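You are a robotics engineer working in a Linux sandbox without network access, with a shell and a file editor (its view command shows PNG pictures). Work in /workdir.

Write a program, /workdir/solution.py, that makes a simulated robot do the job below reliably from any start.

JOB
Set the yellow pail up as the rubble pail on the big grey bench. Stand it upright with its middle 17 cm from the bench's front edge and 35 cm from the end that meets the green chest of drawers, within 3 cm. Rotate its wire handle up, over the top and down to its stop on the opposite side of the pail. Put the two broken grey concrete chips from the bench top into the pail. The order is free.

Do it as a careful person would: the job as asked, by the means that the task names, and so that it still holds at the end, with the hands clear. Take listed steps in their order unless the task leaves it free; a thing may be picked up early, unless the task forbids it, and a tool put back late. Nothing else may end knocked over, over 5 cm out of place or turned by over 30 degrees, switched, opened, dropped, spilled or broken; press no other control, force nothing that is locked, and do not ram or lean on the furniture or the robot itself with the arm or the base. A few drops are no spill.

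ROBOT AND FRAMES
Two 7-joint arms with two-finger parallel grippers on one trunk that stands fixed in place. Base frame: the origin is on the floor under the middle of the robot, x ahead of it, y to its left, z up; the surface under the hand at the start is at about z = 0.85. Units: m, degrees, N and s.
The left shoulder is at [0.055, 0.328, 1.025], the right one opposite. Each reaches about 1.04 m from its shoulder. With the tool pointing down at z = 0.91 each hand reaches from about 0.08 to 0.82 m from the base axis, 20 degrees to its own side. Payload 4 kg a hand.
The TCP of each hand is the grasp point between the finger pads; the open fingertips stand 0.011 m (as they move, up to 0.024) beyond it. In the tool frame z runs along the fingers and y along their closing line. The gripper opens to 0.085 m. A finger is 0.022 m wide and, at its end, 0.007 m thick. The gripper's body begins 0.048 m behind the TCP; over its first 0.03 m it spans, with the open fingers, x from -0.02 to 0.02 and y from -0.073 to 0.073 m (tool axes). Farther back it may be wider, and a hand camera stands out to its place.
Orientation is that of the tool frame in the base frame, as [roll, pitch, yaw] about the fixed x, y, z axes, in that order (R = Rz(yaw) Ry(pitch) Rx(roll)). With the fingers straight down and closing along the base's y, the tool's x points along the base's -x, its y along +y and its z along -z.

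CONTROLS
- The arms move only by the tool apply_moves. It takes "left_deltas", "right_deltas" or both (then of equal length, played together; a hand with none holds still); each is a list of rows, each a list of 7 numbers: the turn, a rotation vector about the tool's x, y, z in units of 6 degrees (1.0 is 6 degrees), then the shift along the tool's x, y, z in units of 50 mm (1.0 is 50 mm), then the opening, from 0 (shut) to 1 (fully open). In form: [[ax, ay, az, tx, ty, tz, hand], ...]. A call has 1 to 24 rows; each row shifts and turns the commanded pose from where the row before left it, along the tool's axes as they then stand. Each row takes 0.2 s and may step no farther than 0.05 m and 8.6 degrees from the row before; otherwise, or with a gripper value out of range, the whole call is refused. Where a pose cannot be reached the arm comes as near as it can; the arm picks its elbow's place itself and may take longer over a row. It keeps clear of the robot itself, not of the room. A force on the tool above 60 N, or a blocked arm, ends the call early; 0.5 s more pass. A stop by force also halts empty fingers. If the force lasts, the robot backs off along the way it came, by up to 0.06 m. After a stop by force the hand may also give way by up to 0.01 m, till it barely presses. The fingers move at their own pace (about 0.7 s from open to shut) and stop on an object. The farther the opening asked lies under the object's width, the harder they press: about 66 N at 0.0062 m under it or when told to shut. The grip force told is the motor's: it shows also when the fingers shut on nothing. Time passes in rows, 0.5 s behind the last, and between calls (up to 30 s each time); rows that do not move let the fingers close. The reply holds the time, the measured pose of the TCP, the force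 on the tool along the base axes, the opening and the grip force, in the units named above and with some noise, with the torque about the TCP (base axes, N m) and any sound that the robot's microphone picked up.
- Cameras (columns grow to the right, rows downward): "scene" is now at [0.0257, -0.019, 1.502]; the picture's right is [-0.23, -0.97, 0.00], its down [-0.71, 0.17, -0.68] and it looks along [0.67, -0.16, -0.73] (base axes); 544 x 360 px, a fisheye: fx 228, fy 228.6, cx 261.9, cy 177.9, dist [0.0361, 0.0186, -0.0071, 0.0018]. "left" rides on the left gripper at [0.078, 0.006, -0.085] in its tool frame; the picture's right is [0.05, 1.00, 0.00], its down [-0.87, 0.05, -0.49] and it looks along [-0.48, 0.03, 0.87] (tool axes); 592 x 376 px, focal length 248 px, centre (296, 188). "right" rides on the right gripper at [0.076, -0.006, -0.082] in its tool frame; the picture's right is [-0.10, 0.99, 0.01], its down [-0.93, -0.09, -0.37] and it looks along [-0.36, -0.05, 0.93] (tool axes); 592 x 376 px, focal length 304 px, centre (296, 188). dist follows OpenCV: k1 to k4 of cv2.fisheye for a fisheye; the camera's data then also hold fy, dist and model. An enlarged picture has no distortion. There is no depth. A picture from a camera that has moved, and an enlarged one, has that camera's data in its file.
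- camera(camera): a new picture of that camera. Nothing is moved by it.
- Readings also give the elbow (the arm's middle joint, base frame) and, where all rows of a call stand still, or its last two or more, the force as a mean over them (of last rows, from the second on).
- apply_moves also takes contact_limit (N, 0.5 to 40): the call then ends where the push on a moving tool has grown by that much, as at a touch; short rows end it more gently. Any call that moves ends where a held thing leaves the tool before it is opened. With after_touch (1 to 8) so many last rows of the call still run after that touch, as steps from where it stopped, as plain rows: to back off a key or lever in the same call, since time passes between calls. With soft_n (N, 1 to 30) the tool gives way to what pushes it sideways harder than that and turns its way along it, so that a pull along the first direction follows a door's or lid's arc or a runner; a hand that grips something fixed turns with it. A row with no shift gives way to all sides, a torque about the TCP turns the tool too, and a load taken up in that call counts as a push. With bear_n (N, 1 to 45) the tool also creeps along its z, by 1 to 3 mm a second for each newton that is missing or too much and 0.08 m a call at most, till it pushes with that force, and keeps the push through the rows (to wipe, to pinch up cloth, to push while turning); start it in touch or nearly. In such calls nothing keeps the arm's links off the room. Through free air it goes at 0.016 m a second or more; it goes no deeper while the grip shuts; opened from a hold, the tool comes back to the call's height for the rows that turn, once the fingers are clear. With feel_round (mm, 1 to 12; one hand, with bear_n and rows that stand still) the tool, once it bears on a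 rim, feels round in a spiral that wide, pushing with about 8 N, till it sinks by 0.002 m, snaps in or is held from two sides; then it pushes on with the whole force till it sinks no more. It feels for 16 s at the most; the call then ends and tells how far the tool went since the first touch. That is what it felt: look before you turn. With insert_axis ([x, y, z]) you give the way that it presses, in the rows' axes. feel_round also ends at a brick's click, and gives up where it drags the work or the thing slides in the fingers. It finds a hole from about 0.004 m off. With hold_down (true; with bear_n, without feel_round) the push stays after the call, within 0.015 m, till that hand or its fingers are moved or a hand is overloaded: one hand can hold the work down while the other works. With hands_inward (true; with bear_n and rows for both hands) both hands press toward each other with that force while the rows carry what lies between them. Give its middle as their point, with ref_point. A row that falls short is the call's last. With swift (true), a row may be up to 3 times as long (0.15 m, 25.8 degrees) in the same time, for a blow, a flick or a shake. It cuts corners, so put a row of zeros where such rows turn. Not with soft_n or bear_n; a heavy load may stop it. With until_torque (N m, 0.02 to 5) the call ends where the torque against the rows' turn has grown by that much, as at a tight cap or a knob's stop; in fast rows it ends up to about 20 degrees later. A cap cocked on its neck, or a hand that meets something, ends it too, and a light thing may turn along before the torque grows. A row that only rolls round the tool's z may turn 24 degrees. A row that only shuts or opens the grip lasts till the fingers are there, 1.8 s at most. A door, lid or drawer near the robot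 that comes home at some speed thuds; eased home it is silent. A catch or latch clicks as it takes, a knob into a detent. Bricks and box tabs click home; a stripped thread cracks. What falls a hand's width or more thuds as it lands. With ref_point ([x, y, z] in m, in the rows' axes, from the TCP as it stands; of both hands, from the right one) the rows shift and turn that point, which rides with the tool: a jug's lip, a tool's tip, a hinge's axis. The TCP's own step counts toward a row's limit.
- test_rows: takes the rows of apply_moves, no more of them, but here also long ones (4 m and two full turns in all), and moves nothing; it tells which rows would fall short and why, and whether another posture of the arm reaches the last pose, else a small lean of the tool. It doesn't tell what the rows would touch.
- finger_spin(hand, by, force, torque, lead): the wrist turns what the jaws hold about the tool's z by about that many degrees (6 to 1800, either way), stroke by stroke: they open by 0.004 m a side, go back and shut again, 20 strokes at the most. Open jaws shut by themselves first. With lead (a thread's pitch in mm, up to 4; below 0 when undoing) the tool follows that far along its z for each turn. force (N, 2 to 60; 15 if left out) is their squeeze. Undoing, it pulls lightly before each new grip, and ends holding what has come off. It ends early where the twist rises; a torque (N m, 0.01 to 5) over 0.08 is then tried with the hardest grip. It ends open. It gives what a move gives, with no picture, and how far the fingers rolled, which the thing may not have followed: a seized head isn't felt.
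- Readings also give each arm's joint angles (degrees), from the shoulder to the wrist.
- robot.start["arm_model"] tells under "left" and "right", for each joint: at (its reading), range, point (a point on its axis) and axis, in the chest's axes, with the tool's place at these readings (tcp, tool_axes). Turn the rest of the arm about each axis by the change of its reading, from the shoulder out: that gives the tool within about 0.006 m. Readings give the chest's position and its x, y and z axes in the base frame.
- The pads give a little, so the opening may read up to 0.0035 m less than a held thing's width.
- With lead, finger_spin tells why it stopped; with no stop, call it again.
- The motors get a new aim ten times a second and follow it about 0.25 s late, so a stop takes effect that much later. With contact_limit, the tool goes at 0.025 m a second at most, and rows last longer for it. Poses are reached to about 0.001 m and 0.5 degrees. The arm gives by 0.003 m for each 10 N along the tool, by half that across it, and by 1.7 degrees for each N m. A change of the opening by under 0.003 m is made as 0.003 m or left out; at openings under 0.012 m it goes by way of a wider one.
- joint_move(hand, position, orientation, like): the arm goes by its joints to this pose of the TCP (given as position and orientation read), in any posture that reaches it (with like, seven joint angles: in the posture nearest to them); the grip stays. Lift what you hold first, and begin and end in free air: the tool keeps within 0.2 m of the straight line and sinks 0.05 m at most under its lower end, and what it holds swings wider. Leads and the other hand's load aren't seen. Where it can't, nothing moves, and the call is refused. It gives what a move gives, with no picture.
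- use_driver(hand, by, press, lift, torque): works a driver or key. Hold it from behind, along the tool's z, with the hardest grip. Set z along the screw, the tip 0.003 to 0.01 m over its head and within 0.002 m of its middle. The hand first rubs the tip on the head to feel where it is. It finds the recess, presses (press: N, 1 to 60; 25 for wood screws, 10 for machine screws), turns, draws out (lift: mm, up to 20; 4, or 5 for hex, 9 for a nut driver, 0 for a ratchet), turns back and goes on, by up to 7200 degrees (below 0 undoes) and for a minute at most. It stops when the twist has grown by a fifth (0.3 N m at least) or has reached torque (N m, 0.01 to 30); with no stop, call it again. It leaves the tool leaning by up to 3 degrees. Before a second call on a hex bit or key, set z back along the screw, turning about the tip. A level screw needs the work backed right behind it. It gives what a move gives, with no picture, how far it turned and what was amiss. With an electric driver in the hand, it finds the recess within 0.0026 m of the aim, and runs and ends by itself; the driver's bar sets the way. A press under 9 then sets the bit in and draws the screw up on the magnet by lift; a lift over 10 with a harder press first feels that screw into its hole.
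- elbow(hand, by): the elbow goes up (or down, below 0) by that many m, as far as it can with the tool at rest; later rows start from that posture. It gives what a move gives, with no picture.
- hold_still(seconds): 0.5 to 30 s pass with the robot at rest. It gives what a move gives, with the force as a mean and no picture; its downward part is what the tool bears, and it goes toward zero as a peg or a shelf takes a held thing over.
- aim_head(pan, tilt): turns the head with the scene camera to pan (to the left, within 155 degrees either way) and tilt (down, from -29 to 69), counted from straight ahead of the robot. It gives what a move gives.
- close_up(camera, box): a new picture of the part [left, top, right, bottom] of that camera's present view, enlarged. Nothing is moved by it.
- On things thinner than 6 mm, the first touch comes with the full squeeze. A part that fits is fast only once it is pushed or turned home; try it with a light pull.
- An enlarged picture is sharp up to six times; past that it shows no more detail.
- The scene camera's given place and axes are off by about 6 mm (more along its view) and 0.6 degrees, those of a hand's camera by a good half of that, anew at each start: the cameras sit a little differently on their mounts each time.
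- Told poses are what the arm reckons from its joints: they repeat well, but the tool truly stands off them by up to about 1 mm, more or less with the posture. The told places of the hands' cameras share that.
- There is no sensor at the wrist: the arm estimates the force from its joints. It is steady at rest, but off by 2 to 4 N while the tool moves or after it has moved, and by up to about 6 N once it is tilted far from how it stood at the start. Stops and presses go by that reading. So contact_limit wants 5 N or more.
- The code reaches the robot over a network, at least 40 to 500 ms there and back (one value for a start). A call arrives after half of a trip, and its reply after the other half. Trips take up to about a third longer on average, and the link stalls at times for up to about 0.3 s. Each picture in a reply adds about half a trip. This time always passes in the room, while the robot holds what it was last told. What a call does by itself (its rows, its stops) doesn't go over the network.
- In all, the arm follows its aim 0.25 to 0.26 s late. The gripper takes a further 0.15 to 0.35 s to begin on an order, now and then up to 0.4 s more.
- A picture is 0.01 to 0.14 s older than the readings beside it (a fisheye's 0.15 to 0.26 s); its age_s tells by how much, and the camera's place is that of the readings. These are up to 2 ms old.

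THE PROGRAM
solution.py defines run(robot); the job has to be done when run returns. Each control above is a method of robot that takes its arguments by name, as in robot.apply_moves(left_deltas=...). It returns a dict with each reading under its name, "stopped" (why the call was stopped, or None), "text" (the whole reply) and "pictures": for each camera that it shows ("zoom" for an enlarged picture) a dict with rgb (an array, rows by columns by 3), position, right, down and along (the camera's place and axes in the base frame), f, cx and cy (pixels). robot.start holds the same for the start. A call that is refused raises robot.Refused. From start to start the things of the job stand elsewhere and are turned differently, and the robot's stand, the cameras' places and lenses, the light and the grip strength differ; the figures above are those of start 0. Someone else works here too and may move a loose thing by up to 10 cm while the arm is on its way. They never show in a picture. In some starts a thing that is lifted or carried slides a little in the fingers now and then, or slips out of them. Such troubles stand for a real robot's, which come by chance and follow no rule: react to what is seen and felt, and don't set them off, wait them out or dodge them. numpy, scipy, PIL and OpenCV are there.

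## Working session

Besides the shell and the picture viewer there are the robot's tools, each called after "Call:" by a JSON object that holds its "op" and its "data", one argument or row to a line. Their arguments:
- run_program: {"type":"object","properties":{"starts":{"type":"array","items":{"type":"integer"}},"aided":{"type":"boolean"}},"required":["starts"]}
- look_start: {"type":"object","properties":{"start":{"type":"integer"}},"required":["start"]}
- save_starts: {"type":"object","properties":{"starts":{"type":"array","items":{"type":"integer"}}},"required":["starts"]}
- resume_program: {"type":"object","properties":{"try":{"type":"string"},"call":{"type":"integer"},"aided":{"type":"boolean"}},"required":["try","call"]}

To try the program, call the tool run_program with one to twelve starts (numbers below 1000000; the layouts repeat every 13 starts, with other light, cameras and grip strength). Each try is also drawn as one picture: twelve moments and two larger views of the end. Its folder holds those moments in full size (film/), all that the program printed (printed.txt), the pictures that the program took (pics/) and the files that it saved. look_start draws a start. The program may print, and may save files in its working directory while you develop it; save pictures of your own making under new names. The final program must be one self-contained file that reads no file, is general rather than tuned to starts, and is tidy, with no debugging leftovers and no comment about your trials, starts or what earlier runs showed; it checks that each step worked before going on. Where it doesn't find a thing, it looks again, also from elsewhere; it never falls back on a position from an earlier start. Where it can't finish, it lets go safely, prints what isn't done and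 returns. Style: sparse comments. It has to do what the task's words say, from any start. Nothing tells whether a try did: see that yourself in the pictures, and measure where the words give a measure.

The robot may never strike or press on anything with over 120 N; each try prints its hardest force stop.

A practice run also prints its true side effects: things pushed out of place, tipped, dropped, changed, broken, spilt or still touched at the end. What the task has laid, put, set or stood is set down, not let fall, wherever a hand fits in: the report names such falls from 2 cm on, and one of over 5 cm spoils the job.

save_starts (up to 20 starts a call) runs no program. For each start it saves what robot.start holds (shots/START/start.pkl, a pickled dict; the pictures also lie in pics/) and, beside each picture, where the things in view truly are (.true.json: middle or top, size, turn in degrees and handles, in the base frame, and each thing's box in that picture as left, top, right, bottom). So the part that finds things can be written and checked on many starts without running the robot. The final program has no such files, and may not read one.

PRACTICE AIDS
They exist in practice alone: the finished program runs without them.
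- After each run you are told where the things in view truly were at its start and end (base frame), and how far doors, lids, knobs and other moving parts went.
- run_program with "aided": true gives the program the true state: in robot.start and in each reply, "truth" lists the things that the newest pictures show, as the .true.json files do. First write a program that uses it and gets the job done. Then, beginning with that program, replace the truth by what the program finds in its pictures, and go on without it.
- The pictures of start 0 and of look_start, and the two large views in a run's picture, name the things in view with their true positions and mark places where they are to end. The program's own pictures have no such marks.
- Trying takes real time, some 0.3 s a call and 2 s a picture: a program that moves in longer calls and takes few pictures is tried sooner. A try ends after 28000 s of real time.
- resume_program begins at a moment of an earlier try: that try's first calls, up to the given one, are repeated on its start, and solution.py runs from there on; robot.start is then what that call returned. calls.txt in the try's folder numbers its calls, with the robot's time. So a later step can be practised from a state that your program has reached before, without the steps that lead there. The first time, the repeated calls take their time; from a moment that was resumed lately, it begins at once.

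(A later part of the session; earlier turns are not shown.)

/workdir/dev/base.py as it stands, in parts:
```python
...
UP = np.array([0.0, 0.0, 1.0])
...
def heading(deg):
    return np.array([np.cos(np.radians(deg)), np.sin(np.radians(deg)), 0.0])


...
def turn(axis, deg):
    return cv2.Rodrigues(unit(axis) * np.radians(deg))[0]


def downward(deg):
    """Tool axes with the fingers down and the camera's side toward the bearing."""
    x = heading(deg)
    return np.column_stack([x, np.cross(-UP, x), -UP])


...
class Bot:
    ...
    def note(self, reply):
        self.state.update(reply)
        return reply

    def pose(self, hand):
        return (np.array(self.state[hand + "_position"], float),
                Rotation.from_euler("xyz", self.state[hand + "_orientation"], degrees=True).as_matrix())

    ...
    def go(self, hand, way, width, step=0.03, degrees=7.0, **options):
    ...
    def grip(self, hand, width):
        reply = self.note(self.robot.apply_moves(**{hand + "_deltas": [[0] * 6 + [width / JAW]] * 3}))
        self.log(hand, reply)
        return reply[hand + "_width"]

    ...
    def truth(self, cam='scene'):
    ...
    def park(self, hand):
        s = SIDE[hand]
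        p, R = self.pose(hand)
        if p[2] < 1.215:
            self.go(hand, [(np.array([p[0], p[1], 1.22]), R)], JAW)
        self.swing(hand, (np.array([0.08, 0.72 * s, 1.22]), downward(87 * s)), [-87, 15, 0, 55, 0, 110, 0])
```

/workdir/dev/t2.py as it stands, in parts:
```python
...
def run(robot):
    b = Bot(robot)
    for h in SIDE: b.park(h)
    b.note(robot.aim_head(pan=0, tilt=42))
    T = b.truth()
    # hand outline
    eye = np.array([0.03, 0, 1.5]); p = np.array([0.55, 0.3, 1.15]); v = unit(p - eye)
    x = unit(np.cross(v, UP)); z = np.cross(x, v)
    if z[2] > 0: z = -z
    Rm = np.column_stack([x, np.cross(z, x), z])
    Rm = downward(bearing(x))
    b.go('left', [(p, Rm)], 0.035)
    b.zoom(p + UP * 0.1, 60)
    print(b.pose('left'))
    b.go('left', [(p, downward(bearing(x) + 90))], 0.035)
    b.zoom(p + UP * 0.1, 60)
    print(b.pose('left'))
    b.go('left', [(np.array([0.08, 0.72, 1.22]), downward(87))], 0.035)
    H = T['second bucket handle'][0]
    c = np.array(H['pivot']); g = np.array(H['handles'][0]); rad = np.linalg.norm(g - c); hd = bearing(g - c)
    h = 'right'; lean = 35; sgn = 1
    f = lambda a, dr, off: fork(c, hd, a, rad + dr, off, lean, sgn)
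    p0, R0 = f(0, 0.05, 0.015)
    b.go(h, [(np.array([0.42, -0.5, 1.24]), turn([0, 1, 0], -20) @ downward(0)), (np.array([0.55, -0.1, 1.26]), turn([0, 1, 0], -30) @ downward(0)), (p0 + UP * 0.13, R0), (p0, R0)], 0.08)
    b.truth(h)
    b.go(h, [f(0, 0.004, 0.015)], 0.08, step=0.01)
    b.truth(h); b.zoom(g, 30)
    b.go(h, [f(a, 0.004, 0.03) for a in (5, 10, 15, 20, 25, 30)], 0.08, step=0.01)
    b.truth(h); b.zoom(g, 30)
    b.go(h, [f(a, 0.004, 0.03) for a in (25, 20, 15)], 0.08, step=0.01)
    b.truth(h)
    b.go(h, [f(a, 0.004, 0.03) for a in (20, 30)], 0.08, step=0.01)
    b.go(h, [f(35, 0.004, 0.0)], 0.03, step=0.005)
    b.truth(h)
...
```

View /workdir/v/a.png

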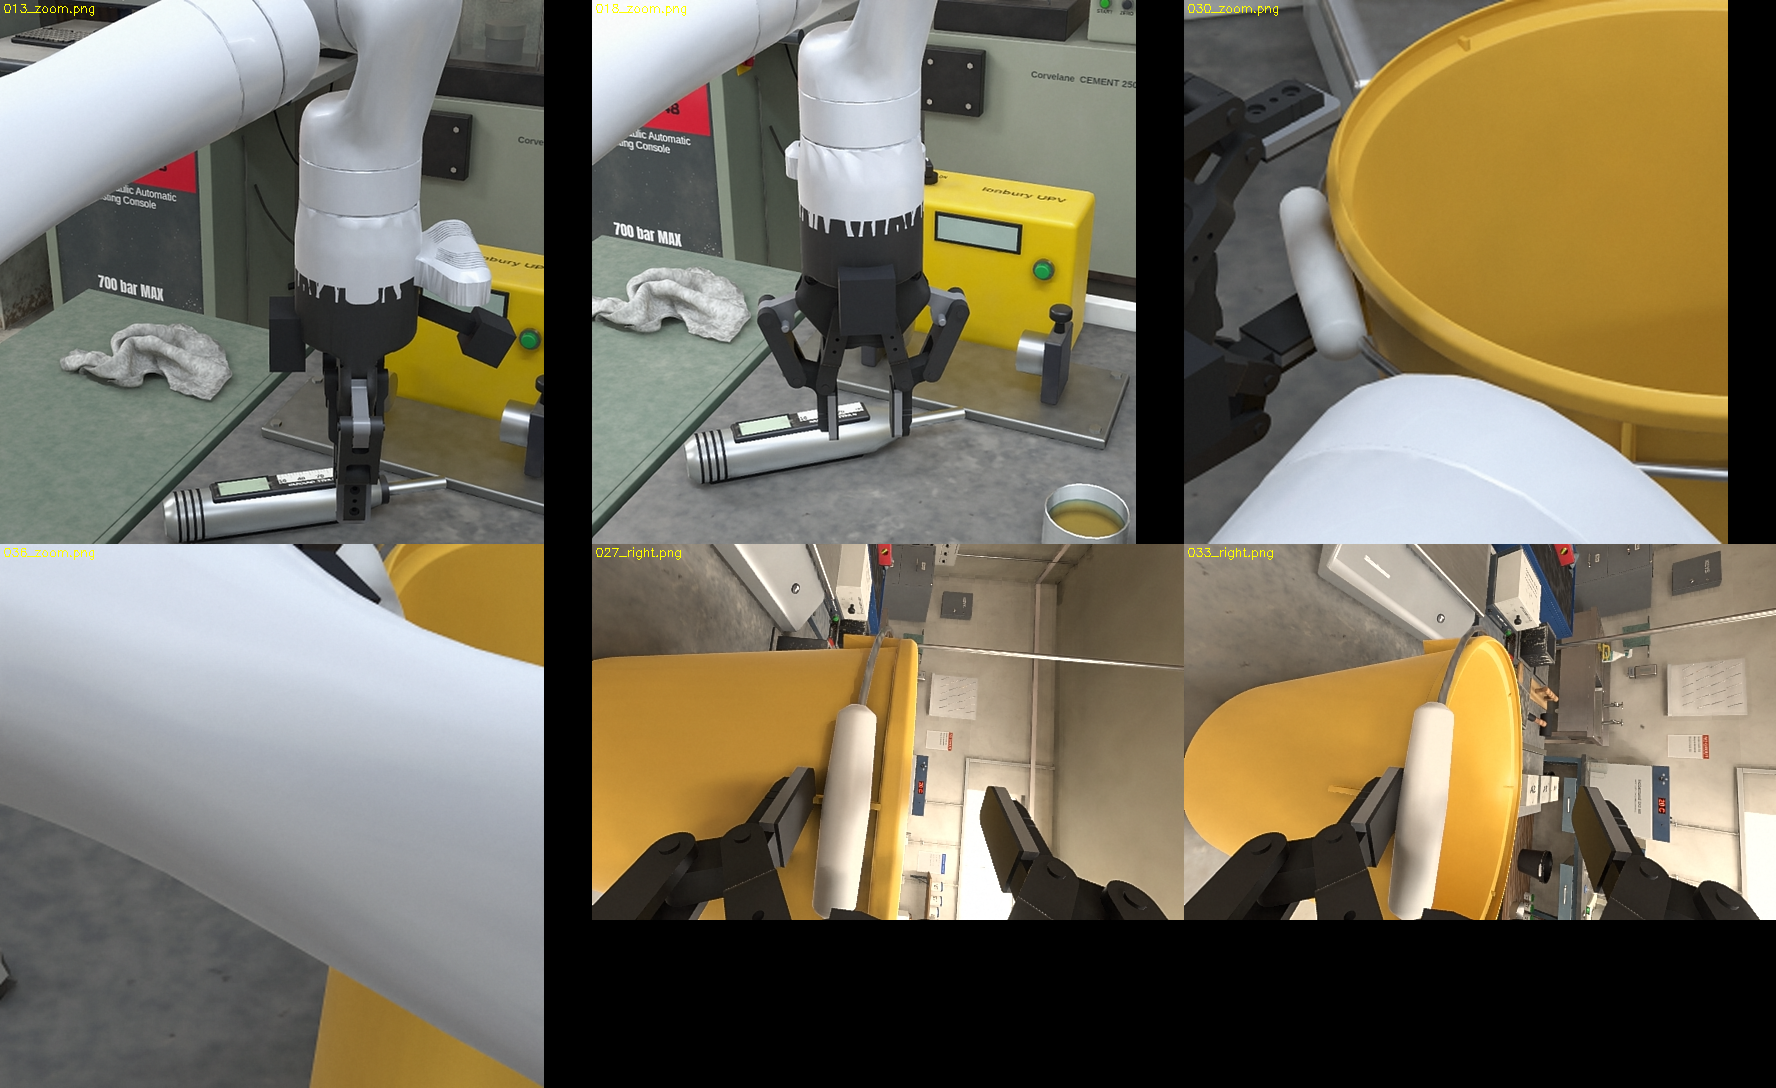

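```bash
cd /workdir && python3 - <<'E'
s=open('dev/t2.py').read()
a=s.index("    # hand outline"); b=s.index("    H = T['second")
s=s[:a]+s[b:]
s=s[:s.index("    b.go(h, [f(0, 0.004, 0.015)]")]+'''
    b.go(h, [f(0, 0.013, 0.015)], 0.08, step=0.01)
    b.truth(h)
    b.go(h, [f(a, 0.013, 0.03) for a in (5, 10, 15, 20, 25, 30)], 0.08, step=0.01)
    b.truth(h)
    b.go(h, [f(a, 0.013, 0.03) for a in (25, 20, 15)], 0.08, step=0.01)
    T = b.truth(h)
    if T['bucket'][0]['tilt'] > 2: return
    b.go(h, [f(a, 0.013, 0.03) for a in (20, 30)], 0.08, step=0.01)
    b.go(h, [f(35, 0.004, 0.0)], 0.03, step=0.005)
    b.truth(h)
    b.go(h, [f(a, 0.004, 0) for a in range(40, 91, 5)], 0.03)
    b.truth(h)
    for a0 in range(95, 156, 10):
        b.go(h, [f(a, 0.004, 0) for a in (a0, a0 + 5)], 0.03)
        b.truth(h)
    b.grip(h, 0.06)
    b.truth(h)
'''
open('dev/t3.py','w').write(s)
E
cat dev/base.py dev/t3.py > solution.py
```

```text
(no output)
```

Call:
{"op": "run_program", "data": {
  "starts": [6],
  "aided": true
}}

```text
start 6: the program ran to its end; ended at 66 s after 36 calls; force stops 0; side effects: bucket is still touched; picture: runs/007_start6/film.png
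truly, at the start (base frame, m): bucket middle [0.637, -0.221, 0.982], turned -178.0 degrees; second bucket handle middle [0.632, -0.085, 1.09], turned to 93.0 degrees (shut 93.0, open -93.0); concrete chip middle [0.831, 0.077, 0.858], turned -48.0 degrees; concrete chip middle [0.63, -0.01, 0.857], turned 8.0 degrees; probe thermometer middle [0.541, -0.592, 0.855], turned -103.0 degrees
truly, at the end (base frame, m): bucket middle [0.621, -0.275, 0.983], turned 179.0 degrees; main bench top [0.898, -0.295, 0.845], turned -87.0 degrees; second bucket handle middle [0.623, -0.141, 1.095], turned to 93.0 degrees (shut 93.0, open -93.0); concrete chip middle [0.831, 0.077, 0.858], turned -48.0 degrees; concrete chip middle [0.63, -0.01, 0.857], turned 8.0 degrees; probe thermometer middle [0.541, -0.592, 0.855], turned -103.0 degrees; cover meter middle [0.726, -0.677, 0.888], turned -86.0 degrees
truly, parts that move: second bucket handle turns from 93 (shut) to -93 (open) degrees: 93 at the start, 93 to 93 on the way, 93 at the end; bench scale tare button slides from 0 (shut) to 2 (open) mm: -0 at the start, -0 to -0 on the way, -0 at the end
.0 r [0.6319, -0.0714, 1.1686] F [3.1, -1.7, -2.7] T [0.21, -0.29, -0.31] w 0.0804 0.1 q [51, 50, -3, 52, 77, 102, -23] 
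   TRUTH [0.62, -0.274, 0.982] 180.0 tilt 0 [0.845, 1.118] handle 93.0 [[0.621, -0.123, 1.09]]
45.2 r [0.6326, -0.0943, 1.2047] F [0.7, -0.9, -2.9] T [0.05, -0.32, -0.03] w 0.0804 0.1 q [46, 42, -9, 50, 71, 100, -24] 
47.3 r [0.633, -0.0956, 1.1855] F [2.2, 0.3, -0.9] T [0.22, -0.07, -0.32] w 0.03 0.0 q [44, 41, -10, 52, 68, 98, -28] 
   TRUTH [0.62, -0.274, 0.982] 180.0 tilt 0 [0.845, 1.118] handle 93.0 [[0.621, -0.123, 1.09]]
50.6 r [0.6374, -0.2195, 1.2506] F [-0.4, -1.3, 0.1] T [0.19, -0.06, 0.02] w 0.03 0.1 q [-1, 16, -23, 62, 17, 70, -18] 
   TRUTH [0.62, -0.274, 0.982] 180.0 tilt 0 [0.845, 1.118] handle 93.0 [[0.621, -0.123, 1.09]]
52.2 r [0.6377, -0.2489, 1.2483] F [-1.0, -0.2, 0.4] T [0.04, -0.13, -0.03] w 0.03 0.1 q [-12, 15, -24, 64, 3, 66, -11] 
   TRUTH [0.62, -0.274, 0.982] 180.0 tilt 0 [0.845, 1.118] handle 93.0 [[0.621, -0.123, 1.09]]
53.8 r [0.6388, -0.2729, 1.2421] F [-0.3, 0.3, 0.9] T [-0.04, -0.03, -0.02] w 0.03 0.1 q [-24, 15, -26, 68, -13, 63, -1] 
   TRUTH [0.62, -0.274, 0.982] 180.0 tilt 0 [0.845, 1.118] handle 93.0 [[0.621, -0.123, 1.09]]
55.5 r [0.6393, -0.299, 1.231] F [0.2, 0.0, 0.7] T [-0.15, -0.02, 0.09] w 0.03 0.0 q [-35, 17, -30, 72, -25, 62, 6] 
   TRUTH [0.62, -0.274, 0.982] 180.0 tilt 0 [0.845, 1.118] handle 93.0 [[0.621, -0.123, 1.09]]
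57.1 r [0.6404, -0.3189, 1.2153] F [-1.0, -0.1, 1.5] T [-0.13, 0.09, -0.08] w 0.03 0.0 q [-43, 20, -32, 75, -36, 63, 14] 
   TRUTH [0.62, -0.274, 0.982] 180.0 tilt 0 [0.845, 1.118] handle 93.0 [[0.621, -0.123, 1.09]]
58.6 r [0.6409, -0.3394, 1.1965] F [-0.7, 1.6, 2.3] T [-0.41, 0.19, -0.19] w 0.03 0.1 q [-49, 25, -34, 79, -45, 64, 20] 
   TRUTH [0.62, -0.274, 0.982] 180.0 tilt 0 [0.845, 1.118] handle 93.0 [[0.621, -0.123, 1.09]]
60.2 r [0.6413, -0.3543, 1.1741] F [0.0, 0.3, 2.1] T [-0.45, 0.19, 0.01] w 0.03 0.1 q [-54, 30, -37, 82, -52, 64, 26] 
   TRUTH [0.62, -0.274, 0.982] 180.0 tilt 0 [0.845, 1.118] handle 93.0 [[0.621, -0.123, 1.09]]
61.8 r [0.6423, -0.367, 1.1566] F [-0.3, -0.2, 15.1] T [-0.98, 0.54, -0.24] w 0.0292 0.1 q [-57, 36, -38, 85, -58, 65, 30] 
   TRUTH [0.62, -0.274, 0.981] 180.0 tilt 0 [0.844, 1.117] handle 93.0 [[0.621, -0.123, 1.089]]
65.2 r [0.6422, -0.3667, 1.1634] F [0.4, 1.0, 12.6] T [-0.79, 0.42, -0.12] w 0.0592 0.0 q [-56, 35, -38, 83, -56, 66, 28] 
   TRUTH [0.621, -0.275, 0.983] 179.0 tilt 1 [0.843, 1.123] handle 93.0 [[0.623, -0.127, 1.094]]
```

```bash
cd /workdir/; sed -n 5,13p runs/007_start6/printed.txt | cut -c1-200
```

```text
   TRUTH [0.637, -0.221, 0.982] -178.0 tilt 0 [0.845, 1.118] handle 93.0 [[0.632, -0.071, 1.09]]
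29.6 r [0.5065, -0.2326, 1.2535] F [0.5, -0.4, -0.7] T [0.07, -0.16, -0.02] w 0.0804 0.1 q [-29, 6, -54, 70, 16, 82, -22] 
35.0 r [0.6315, -0.0201, 1.113] F [3.6, -0.8, -2.4] T [0.16, -0.31, -0.46] w 0.0804 0.0 q [54, 65, -3, 43, 87, 109, -19] 
   TRUTH [0.637, -0.221, 0.982] -178.0 tilt 0 [0.845, 1.118] handle 93.0 [[0.632, -0.071, 1.09]]
36.9 r [0.6316, -0.0582, 1.1118] F [3.7, 1.1, -2.7] T [0.1, -0.22, -0.64] w 0.0804 0.1 q [53, 59, 0, 56, 83, 105, -25] 
   TRUTH [0.62, -0.274, 0.982] 180.0 tilt 0 [0.845, 1.118] handle 93.0 [[0.621, -0.123, 1.09]]
40.6 r [0.6328, -0.0944, 1.205] F [2.0, -1.2, -2.6] T [0.15, -0.23, -0.23] w 0.0804 0.0 q [46, 42, -7, 49, 70, 100, -24] 
   TRUTH [0.62, -0.274, 0.982] 180.0 tilt 0 [0.845, 1.118] handle 93.0 [[0.621, -0.123, 1.09]]
43.0 r [0.6319, -0.0714, 1.1686] F [3.1, -1.7, -2.7] T [0.21, -0.29, -0.31] w 0.0804 0.1 q [51, 50, -3, 52, 77, 102, -23] 
```

Call:
{"op": "run_program", "data": {
  "starts": [6],
  "aided": true
}}

```text
start 6: the program ran to its end; ended at 65 s after 36 calls; force stops 0; side effects: bucket is still touched; bucket/bail is still touched; picture: runs/008_start6/film.png
truly, at the start (base frame, m): bucket middle [0.637, -0.221, 0.982], turned -178.0 degrees; second bucket handle middle [0.632, -0.085, 1.09], turned to 93.0 degrees (shut 93.0, open -93.0); concrete chip middle [0.831, 0.077, 0.858], turned -48.0 degrees; concrete chip middle [0.63, -0.01, 0.857], turned 8.0 degrees; probe thermometer middle [0.541, -0.592, 0.855], turned -103.0 degrees
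truly, at the end (base frame, m): bucket middle [0.64, -0.222, 0.981], turned -180.0 degrees; main bench top [0.898, -0.295, 0.845], turned -87.0 degrees; second bucket handle middle [0.64, -0.354, 1.134], turned to -74.2 degrees (shut 93.0, open -93.0); concrete chip middle [0.831, 0.077, 0.858], turned -48.0 degrees; concrete chip middle [0.63, -0.01, 0.857], turned 8.0 degrees; probe thermometer middle [0.541, -0.592, 0.855], turned -103.0 degrees; mould of fresh concrete middle [0.853, -0.493, 0.902], turned -86.0 degrees; cover meter middle [0.726, -0.677, 0.888], turned -86.0 degrees
truly, parts that move: second bucket handle turns from 93 (shut) to -93 (open) degrees: 93 at the start, -74.2 to 93 on the way, -74.2 at the end; bench scale tare button slides from 0 (shut) to 2 (open) mm: -0 at the start, -0 to -0 on the way, -0 at the end
-3.2] T [0.24, -0.28, -0.31] w 0.0804 0.6 q [51, 50, -3, 51, 77, 102, -23] 
   TRUTH [0.637, -0.221, 0.982] -178.0 tilt 0 [0.845, 1.118] handle 74.8 [[0.632, -0.076, 1.137]]
45.3 r [0.6323, -0.0947, 1.2042] F [1.9, -0.5, -4.1] T [-0.01, -0.28, -0.19] w 0.0804 0.3 q [46, 42, -7, 50, 70, 100, -24] 
47.4 r [0.6327, -0.0951, 1.1857] F [2.3, -0.6, -2.0] T [0.2, 0.0, -0.26] w 0.0304 0.7 q [44, 41, -10, 52, 68, 97, -28] 
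   TRUTH [0.637, -0.222, 0.982] -178.0 tilt 0 [0.845, 1.118] handle 56.8 [[0.634, -0.096, 1.18]]
50.8 r [0.6373, -0.2201, 1.2511] F [-0.7, 0.3, 1.1] T [0.14, -0.07, -0.02] w 0.0304 0.1 q [-1, 16, -23, 62, 17, 69, -19] 
   TRUTH [0.637, -0.222, 0.982] -178.0 tilt 0 [0.845, 1.118] handle 1.9 [[0.637, -0.217, 1.248]]
52.3 r [0.6377, -0.2474, 1.2489] F [-1.5, 0.2, 0.5] T [0.01, -0.24, -0.06] w 0.0304 0.2 q [-12, 15, -24, 64, 3, 67, -11] 
   TRUTH [0.637, -0.222, 0.982] -178.0 tilt 0 [0.845, 1.118] handle -11.8 [[0.638, -0.253, 1.245]]
53.9 r [0.6393, -0.2742, 1.2414] F [-0.1, -0.3, 0.9] T [0.0, 0.0, -0.01] w 0.0304 0.0 q [-24, 15, -26, 68, -13, 63, -2] 
   TRUTH [0.637, -0.222, 0.982] -178.0 tilt 0 [0.845, 1.118] handle -22.1 [[0.639, -0.278, 1.237]]
55.4 r [0.6397, -0.2978, 1.2307] F [0.2, -0.7, 1.8] T [-0.15, 0.05, 0.13] w 0.0304 0.2 q [-33, 17, -28, 71, -26, 63, 6] 
   TRUTH [0.637, -0.222, 0.982] -178.0 tilt 0 [0.845, 1.118] handle -31.9 [[0.64, -0.301, 1.225]]
57.0 r [0.6403, -0.3203, 1.2154] F [-1.0, 0.1, 2.4] T [-0.26, 0.08, -0.07] w 0.0304 0.9 q [-43, 20, -32, 75, -36, 63, 14] 
   TRUTH [0.637, -0.222, 0.982] -178.0 tilt 0 [0.845, 1.118] handle -41.9 [[0.64, -0.322, 1.209]]
59.3 r [0.6408, -0.3385, 1.1958] F [-0.3, -0.7, 3.0] T [-0.44, 0.25, -0.08] w 0.0304 0.4 q [-49, 25, -34, 79, -45, 64, 20] 
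   TRUTH [0.637, -0.222, 0.982] -178.0 tilt 0 [0.845, 1.118] handle -51.9 [[0.641, -0.34, 1.19]]
60.9 r [0.642, -0.3537, 1.1741] F [-1.2, -1.5, 2.6] T [-0.24, 0.09, -0.11] w 0.0304 0.0 q [-54, 31, -37, 83, -53, 64, 27] 
   TRUTH [0.637, -0.222, 0.982] -178.0 tilt 0 [0.845, 1.118] handle -61.9 [[0.641, -0.354, 1.168]]
62.5 r [0.6414, -0.3663, 1.1501] F [-0.9, 0.4, 1.7] T [-0.33, 0.25, -0.12] w 0.0304 0.2 q [-57, 37, -38, 85, -58, 65, 31] 
   TRUTH [0.637, -0.222, 0.982] -178.0 tilt 0 [0.845, 1.118] handle -71.9 [[0.642, -0.365, 1.144]]
64.6 r [0.6414, -0.3663, 1.1505] F [-0.1, 1.0, 5.7] T [-0.41, 0.13, -0.09] w 0.0608 0.0 q [-57, 37, -38, 85, -58, 65, 31] 
   TRUTH [0.64, -0.222, 0.981] -180.0 tilt 0 [0.845, 1.118] handle -74.2 [[0.64, -0.367, 1.138]]
```

```bash
cd /workdir/; grep TRUTH $(ls -d runs/*_start6 | tail -1)/printed.txt | head -7 | cut -c1-200
```

```text
   TRUTH [0.637, -0.221, 0.982] -178.0 tilt 0 [0.845, 1.118] handle 93.0 [[0.632, -0.071, 1.09]]
   TRUTH [0.637, -0.221, 0.982] -178.0 tilt 0 [0.845, 1.118] handle 93.0 [[0.632, -0.071, 1.09]]
   TRUTH [0.637, -0.221, 0.982] -178.0 tilt 0 [0.845, 1.118] handle 93.0 [[0.632, -0.071, 1.09]]
   TRUTH [0.637, -0.221, 0.982] -178.0 tilt 0 [0.845, 1.118] handle 60.0 [[0.633, -0.091, 1.173]]
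   TRUTH [0.637, -0.221, 0.982] -178.0 tilt 0 [0.845, 1.118] handle 74.8 [[0.632, -0.076, 1.137]]
   TRUTH [0.637, -0.222, 0.982] -178.0 tilt 0 [0.845, 1.118] handle 56.8 [[0.634, -0.096, 1.18]]
   TRUTH [0.637, -0.222, 0.982] -178.0 tilt 0 [0.845, 1.118] handle 1.9 [[0.637, -0.217, 1.248]]
```

```bash
cd /workdir
cat > dev/t4.py <<'E'

def run(robot):
    b = Bot(robot)
    b.log = lambda *a: None
    b.park('right')
    b.note(robot.aim_head(pan=0, tilt=42))
    h = 'right'
    first = True
    for depth, lean, taper, az in ((0.003, 20, 0, 55), (0.014, 20, 0, 55), (0.014, 20, 8, 55), (0.028, 20, 0, 55), (0.028, 20, 8, 55), (0.014, 40, 8, 55), (0.014, 10, 4, 0)):
        T = b.truth('scene' if first else h)
        P = T['bucket'][0]
        c = np.array(P['centre']); c[2] = P['foot_top_z'][1]; size = P['size'][0]
        hd = P['yaw'] - 90
        a = hd + 180 - az
        rim = c + heading(a) * (0.475 * size)
        R = downward(a + 90)
        R = turn(np.cross(R[:, 0], UP), lean) @ R
        R = turn(np.cross(UP, heading(a)), taper) @ R
        print('== depth', depth, 'lean', lean, 'taper', taper, 'az', az)
        b.go(h, [(np.array([0.38, -0.6, 1.22]), R)] * first + [(rim + UP * 0.07, R)], 0.06)
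        first = False
        T = b.truth(h)
        if np.linalg.norm(np.array(T['bucket'][0]['centre'])[:2] - c[:2]) > 0.01: continue
        b.go(h, [(rim - UP * depth, R)], 0.06, step=0.015)
        w = b.grip(h, 0)
        T = b.truth(h)
        print('w', w, b.state[h + '_finger_force'], 'r/size', np.linalg.norm(np.array(T['bucket'][0]['centre'])[:2] - b.pose(h)[0][:2]) / size)
        b.go(h, [(rim + UP * (0.07 - depth), R)], 0, step=0.008)
        r = b.note(robot.hold_still(seconds=3))
        print(r[h + '_contact_force'], r[h + '_wrist_torque'], r[h + '_width'])
        b.truth(h)
        b.go(h, [(rim - UP * (depth - 0.003), R)], 0, step=0.005)
        print(b.state[h + '_contact_force'])
        b.truth(h)
        b.grip(h, 0.05)
        b.go(h, [(rim + UP * 0.07, R)], 0.05)
E
cat dev/base.py dev/t4.py > solution.py
```

```text
(no output)
```

Call:
{"op": "run_program", "data": {
  "starts": [6,3],
  "aided": true
}}

```text
start 6: the program ran to its end; ended at 172 s after 94 calls; force stops 0; side effects: none; picture: runs/009_start6/film.png
truly, at the start (base frame, m): bucket middle [0.637, -0.221, 0.982], turned -178.0 degrees; second bucket handle middle [0.632, -0.085, 1.09], turned to 93.0 degrees (shut 93.0, open -93.0); concrete chip middle [0.831, 0.077, 0.858], turned -48.0 degrees; concrete chip middle [0.63, -0.01, 0.857], turned 8.0 degrees; probe thermometer middle [0.541, -0.592, 0.855], turned -103.0 degrees
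truly, at the end (base frame, m): bucket middle [0.594, -0.287, 0.982], turned -157.0 degrees; second bucket handle middle [0.54, -0.161, 1.09], turned to 93.0 degrees (shut 93.0, open -93.0); concrete chip middle [0.831, 0.077, 0.858], turned -48.0 degrees; concrete chip middle [0.63, -0.01, 0.857], turned 8.0 degrees; probe thermometer middle [0.541, -0.592, 0.855], turned -103.0 degrees; mould of fresh concrete middle [0.853, -0.493, 0.902], turned -86.0 degrees; cover meter middle [0.726, -0.677, 0.888], turned -86.0 degrees
truly, parts that move: second bucket handle turns from 93 (shut) to -93 (open) degrees: 93 at the start, 93 to 93 on the way, 93 at the end; bench scale tare button slides from 0 (shut) to 2 (open) mm: -0 at the start, -0 to -0 on the way, -0 at the end

   TRUTH [0.62, -0.232, 0.982] -163.0 tilt 0 [0.845, 1.118] handle 93.0 [[0.576, -0.088, 1.09]]
== depth 0.028 lean 20 taper 0 az 55
   TRUTH [0.62, -0.232, 0.982] -163.0 tilt 0 [0.845, 1.118] handle 93.0 [[0.576, -0.088, 1.09]]
   TRUTH [0.62, -0.233, 0.983] -164.0 tilt 1 [0.844, 1.123] handle 93.0 [[0.579, -0.087, 1.09]]
w 0.0104 37.0 r/size 0.4607744859787838
[0.6, -1.1, -5.2] [-0.29, 0.2, 0.04] 0.0068
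   TRUTH [0.594, -0.255, 1.019] -162.0 tilt 14 [0.837, 1.2] handle 93.0 [[0.559, -0.094, 1.103]]
[-2.1, -2.1, 6.9]
   TRUTH [0.617, -0.236, 0.986] -164.0 tilt 3 [0.842, 1.131] handle 93.0 [[0.581, -0.089, 1.093]]
   TRUTH [0.611, -0.252, 0.982] -163.0 tilt 0 [0.845, 1.118] handle 93.0 [[0.568, -0.108, 1.09]]
== depth 0.028 lean 20 taper 8 az 55
   TRUTH [0.611, -0.252, 0.982] -163.0 tilt 0 [0.845, 1.118] handle 93.0 [[0.568, -0.108, 1.09]]
   TRUTH [0.609, -0.253, 0.982] -163.0 tilt 0 [0.845, 1.119] handle 93.0 [[0.564, -0.109, 1.09]]
w 0.0076 38.3 r/size 0.46725442999868394
[-0.2, -0.6, -4.9] [-0.34, 0.14, 0.0] 0.0068
   TRUTH [0.598, -0.256, 1.04] -160.0 tilt 5 [0.888, 1.192] handle 93.0 [[0.549, -0.109, 1.141]]
[-0.2, -1.3, 2.8]
   TRUTH [0.603, -0.251, 0.984] -160.0 tilt 1 [0.843, 1.126] handle 93.0 [[0.553, -0.108, 1.09]]
   TRUTH [0.595, -0.272, 0.982] -158.0 tilt 0 [0.845, 1.118] handle 93.0 [[0.539, -0.132, 1.09]]
== depth 0.014 lean 40 taper 8 az 55
   TRUTH [0.595, -0.272, 0.982] -158.0 tilt 0 [0.845, 1.118] handle 93.0 [[0.539, -0.132, 1.09]]
   TRUTH [0.596, -0.271, 0.982] -158.0 tilt 0 [0.845, 1.119] handle 93.0 [[0.541, -0.131, 1.09]]
w 0.0112 38.7 r/size 0.47709950643781823
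[1.9, -1.1, -5.8] [-0.38, 0.29, -0.06] 0.0096
   TRUTH [0.581, -0.29, 1.029] -158.0 tilt 10 [0.861, 1.198] handle 93.0 [[0.532, -0.137, 1.121]]
[-0.4, -2.4, 3.5]
   TRUTH [0.594, -0.274, 0.985] -158.0 tilt 2 [0.842, 1.128] handle 93.0 [[0.54, -0.132, 1.09]]
   TRUTH [0.591, -0.279, 0.982] -157.0 tilt 0 [0.845, 1.118] handle 93.0 [[0.532, -0.141, 1.09]]
== depth 0.014 lean 10 taper 4 az 0
   TRUTH [0.591, -0.279, 0.982] -157.0 tilt 0 [0.845, 1.118] handle 93.0 [[0.532, -0.141, 1.09]]
   TRUTH [0.591, -0.28, 0.982] -157.0 tilt 0 [0.845, 1.119] handle 93.0 [[0.532, -0.141, 1.09]]
w 0.0092 38.6 r/size 0.47156472302489216
[0.4, -0.9, -3.9] [-0.37, -0.22, 0.01] 0.008
   TRUTH [0.604, -0.31, 1.022] -157.0 tilt 14 [0.855, 1.189] handle 93.0 [[0.538, -0.151, 1.09]]
[1.8, -2.4, 4.8]
   TRUTH [0.592, -0.283, 0.984] -157.0 tilt 2 [0.844, 1.125] handle 93.0 [[0.533, -0.142, 1.088]]

start 3: the program ran to its end; ended at 160 s after 94 calls; force stops 0; side effects: none; picture: runs/009_start3/film.png
truly, at the start (base frame, m): bucket middle [0.613, -0.282, 0.986], turned -177.0 degrees; second bucket handle middle [0.606, -0.144, 1.097], turned to 93.0 degrees (shut 93.0, open -93.0); concrete chip middle [0.876, -0.112, 0.861], turned -153.0 degrees; concrete chip middle [0.543, 0.062, 0.86], turned -123.0 degrees; rebound hammer plunger middle [0.726, 0.316, 0.873], slid to -0.0 (shut 0.0, open 0.06)
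truly, at the end (base frame, m): bucket middle [0.571, -0.33, 0.986], turned -155.0 degrees; second bucket handle middle [0.512, -0.204, 1.097], turned to 93.0 degrees (shut 93.0, open -93.0); concrete chip middle [0.543, 0.062, 0.86], turned -123.0 degrees; mould of fresh concrete middle [0.865, -0.52, 0.904], turned -86.0 degrees; probe thermometer middle [0.574, -0.701, 0.858], turned -109.0 degrees; cover meter middle [0.724, -0.705, 0.891], turned -81.0 degrees; rebound hammer plunger middle [0.726, 0.316, 0.873], slid to -0.0 (shut 0.0, open 0.06)
truly, parts that move: second bucket handle turns from 93 (shut) to -93 (open) degrees: 93 at the start, 93 to 93 on the way, 93 at the end; rebound hammer plunger slides from 0 (shut) to 60 (open) mm: -0 at the start, -0 to -0 on the way, -0 at the end; bench scale tare button slides from 0 (shut) to 2 (open) mm: -0 at the start, -0 to -0 on the way, -0 at the end
 -0.287, 0.986] -163.0 tilt 0 [0.848, 1.125] handle 93.0 [[0.55, -0.141, 1.096]]
== depth 0.028 lean 20 taper 0 az 55
   TRUTH [0.594, -0.287, 0.986] -163.0 tilt 0 [0.848, 1.125] handle 93.0 [[0.55, -0.141, 1.096]]
   TRUTH [0.594, -0.288, 0.988] -163.0 tilt 1 [0.846, 1.13] handle 93.0 [[0.55, -0.141, 1.096]]
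w 0.0125 67.1 r/size 0.46265450219691756
[-1.8, 0.0, -5.1] [-0.33, -0.04, 0.15] 0.0067
   TRUTH [0.568, -0.31, 1.022] -161.0 tilt 15 [0.838, 1.207] handle 93.0 [[0.529, -0.147, 1.107]]
[-4.3, -2.5, 10.1]
   TRUTH [0.589, -0.29, 0.992] -161.0 tilt 3 [0.843, 1.14] handle 93.0 [[0.545, -0.141, 1.097]]
   TRUTH [0.585, -0.303, 0.986] -162.0 tilt 0 [0.848, 1.125] handle 93.0 [[0.538, -0.158, 1.096]]
== depth 0.028 lean 20 taper 8 az 55
   TRUTH [0.585, -0.303, 0.986] -162.0 tilt 0 [0.848, 1.125] handle 93.0 [[0.538, -0.158, 1.096]]
   TRUTH [0.583, -0.303, 0.986] -161.0 tilt 0 [0.848, 1.125] handle 93.0 [[0.534, -0.159, 1.096]]
w 0.0075 69.6 r/size 0.46955664159899996
[-1.3, -0.4, -5.1] [-0.35, 0.04, 0.06] 0.0067
   TRUTH [0.57, -0.307, 1.045] -158.0 tilt 5 [0.89, 1.199] handle 93.0 [[0.519, -0.159, 1.148]]
[-1.4, -1.6, 4.2]
   TRUTH [0.575, -0.301, 0.989] -158.0 tilt 2 [0.845, 1.133] handle 93.0 [[0.52, -0.157, 1.096]]
   TRUTH [0.567, -0.32, 0.986] -156.0 tilt 0 [0.848, 1.125] handle 93.0 [[0.506, -0.181, 1.096]]
== depth 0.014 lean 40 taper 8 az 55
   TRUTH [0.567, -0.32, 0.986] -156.0 tilt 0 [0.848, 1.125] handle 93.0 [[0.506, -0.181, 1.096]]
   TRUTH [0.568, -0.319, 0.987] -156.0 tilt 0 [0.848, 1.126] handle 93.0 [[0.507, -0.179, 1.096]]
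w 0.0112 69.5 r/size 0.47643768659314734
[-0.8, 0.3, -3.9] [-0.41, 0.14, 0.04] 0.0095
   TRUTH [0.552, -0.338, 1.036] -156.0 tilt 10 [0.865, 1.206] handle 93.0 [[0.498, -0.185, 1.129]]
[-3.4, -2.6, 8.4]
   TRUTH [0.566, -0.323, 0.991] -155.0 tilt 3 [0.844, 1.138] handle 93.0 [[0.505, -0.181, 1.096]]
   TRUTH [0.567, -0.323, 0.986] -155.0 tilt 0 [0.848, 1.125] handle 93.0 [[0.501, -0.185, 1.096]]
== depth 0.014 lean 10 taper 4 az 0
   TRUTH [0.567, -0.323, 0.986] -155.0 tilt 0 [0.848, 1.125] handle 93.0 [[0.501, -0.185, 1.096]]
   TRUTH [0.566, -0.322, 0.987] -155.0 tilt 0 [0.848, 1.127] handle 93.0 [[0.501, -0.183, 1.095]]
w 0.0095 69.6 r/size 0.47223047180644045
[0.3, 0.1, -5.1] [-0.52, -0.16, -0.05] 0.0095
   TRUTH [0.578, -0.344, 1.034] -155.0 tilt 10 [0.872, 1.196] handle 93.0 [[0.506, -0.191, 1.114]]
[1.4, -2.3, 6.8]
   TRUTH [0.569, -0.325, 0.99] -155.0 tilt 2 [0.847, 1.133] handle 93.0 [[0.503, -0.184, 1.094]]
```

```bash
cd /workdir/; for d in $(ls -d runs/* | tail -2); do sed -e 's/handle.*//' -e 's/   TRUTH//' -e 's/\[0.8[0-9]*, 1.[0-9]*\]//' $d/printed.txt | tr '\n' '|' | sed 's/==/\n/g' | cut -d'|' -f1,3-8; echo; done
```

```text
 [0.613, -0.282, 0.986] -177.0 tilt 0  
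 depth 0.003 lean 20 taper 0 az 55| [0.613, -0.282, 0.986] -177.0 tilt 0  |w 0.012 70.0 r/size 0.47815884791889257|[-1.4, 0.2, -2.8] [0.37, -0.22, 0.28] 0.0095| [0.574, -0.316, 1.016] -176.0 tilt 21  |[-2.5, -1.9, 9.1]| [0.613, -0.287, 0.991] -178.0 tilt 2  
 depth 0.014 lean 20 taper 0 az 55| [0.609, -0.289, 0.987] -178.0 tilt 0  |w 0.012 69.7 r/size 0.4729661596540439|[-0.6, 0.5, -5.5] [-0.29, 0.23, 0.09] 0.008| [0.566, -0.308, 1.016] -174.0 tilt 19  |[-4.0, -2.2, 10.7]| [0.603, -0.286, 0.993] -176.0 tilt 4  
 depth 0.014 lean 20 taper 8 az 55| [0.605, -0.287, 0.987] -166.0 tilt 0  |w 0.0095 69.9 r/size 0.4780608485246411|[-0.3, 0.3, -3.7] [-0.42, 0.18, 0.09] 0.008| [0.584, -0.297, 1.038] -162.0 tilt 9  |[-3.0, -2.5, 7.0]| [0.596, -0.286, 0.991] -162.0 tilt 2  
 depth 0.028 lean 20 taper 0 az 55| [0.594, -0.288, 0.988] -163.0 tilt 1  |w 0.0125 67.1 r/size 0.46265450219691756|[-1.8, 0.0, -5.1] [-0.33, -0.04, 0.15] 0.0067| [0.568, -0.31, 1.022] -161.0 tilt 15  |[-4.3, -2.5, 10.1]| [0.589, -0.29, 0.992] -161.0 tilt 3  
 depth 0.028 lean 20 taper 8 az 55| [0.583, -0.303, 0.986] -161.0 tilt 0  |w 0.0075 69.6 r/size 0.46955664159899996|[-1.3, -0.4, -5.1] [-0.35, 0.04, 0.06] 0.0067| [0.57, -0.307, 1.045] -158.0 tilt 5  |[-1.4, -1.6, 4.2]| [0.575, -0.301, 0.989] -158.0 tilt 2  
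 depth 0.014 lean 40 taper 8 az 55| [0.568, -0.319, 0.987] -156.0 tilt 0  |w 0.0112 69.5 r/size 0.47643768659314734|[-0.8, 0.3, -3.9] [-0.41, 0.14, 0.04] 0.0095| [0.552, -0.338, 1.036] -156.0 tilt 10  |[-3.4, -2.6, 8.4]| [0.566, -0.323, 0.991] -155.0 tilt 3  
 depth 0.014 lean 10 taper 4 az 0| [0.566, -0.322, 0.987] -155.0 tilt 0  |w 0.0095 69.6 r/size 0.47223047180644045|[0.3, 0.1, -5.1] [-0.52, -0.16, -0.05] 0.0095| [0.578, -0.344, 1.034] -155.0 tilt 10  |[1.4, -2.3, 6.8]| [0.569, -0.325, 0.99] -155.0 tilt 2  

 [0.637, -0.221, 0.982] -178.0 tilt 0  
 depth 0.003 lean 20 taper 0 az 55| [0.638, -0.22, 0.982] -177.0 tilt 0  |w 0.0116 38.7 r/size 0.4766693426579249|[1.4, -0.5, -4.0] [0.26, 0.09, -0.11] 0.0088| [0.601, -0.258, 1.011] -176.0 tilt 22  |[0.1, -2.9, 4.3]| [0.635, -0.225, 0.985] -176.0 tilt 2  
 depth 0.014 lean 20 taper 0 az 55| [0.632, -0.229, 0.982] -177.0 tilt 0  |w 0.0124 39.0 r/size 0.47604761828680864|[1.0, 0.2, -5.3] [-0.32, 0.39, -0.01] 0.008| [0.592, -0.249, 1.013] -173.0 tilt 18  |[-2.2, -2.0, 6.2]| [0.627, -0.228, 0.988] -176.0 tilt 3  
 depth 0.014 lean 20 taper 8 az 55| [0.631, -0.23, 0.982] -166.0 tilt 0  |w 0.01 38.9 r/size 0.4782642972668183|[0.7, -0.8, -4.7] [-0.32, 0.43, -0.04] 0.0084| [0.612, -0.243, 1.029] -163.0 tilt 10  |[-1.7, -2.5, 7.3]| [0.624, -0.227, 0.985] -163.0 tilt 2  
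 depth 0.028 lean 20 taper 0 az 55| [0.62, -0.233, 0.983] -164.0 tilt 1  |w 0.0104 37.0 r/size 0.4607744859787838|[0.6, -1.1, -5.2] [-0.29, 0.2, 0.04] 0.0068| [0.594, -0.255, 1.019] -162.0 tilt 14  |[-2.1, -2.1, 6.9]| [0.617, -0.236, 0.986] -164.0 tilt 3  
 depth 0.028 lean 20 taper 8 az 55| [0.609, -0.253, 0.982] -163.0 tilt 0  |w 0.0076 38.3 r/size 0.46725442999868394|[-0.2, -0.6, -4.9] [-0.34, 0.14, 0.0] 0.0068| [0.598, -0.256, 1.04] -160.0 tilt 5  |[-0.2, -1.3, 2.8]| [0.603, -0.251, 0.984] -160.0 tilt 1  
 depth 0.014 lean 40 taper 8 az 55| [0.596, -0.271, 0.982] -158.0 tilt 0  |w 0.0112 38.7 r/size 0.47709950643781823|[1.9, -1.1, -5.8] [-0.38, 0.29, -0.06] 0.0096| [0.581, -0.29, 1.029] -158.0 tilt 10  |[-0.4, -2.4, 3.5]| [0.594, -0.274, 0.985] -158.0 tilt 2  
 depth 0.014 lean 10 taper 4 az 0| [0.591, -0.28, 0.982] -157.0 tilt 0  |w 0.0092 38.6 r/size 0.47156472302489216|[0.4, -0.9, -3.9] [-0.37, -0.22, 0.01] 0.008| [0.604, -0.31, 1.022] -157.0 tilt 14  |[1.8, -2.4, 4.8]| [0.592, -0.283, 0.984] -157.0 tilt 2  
```

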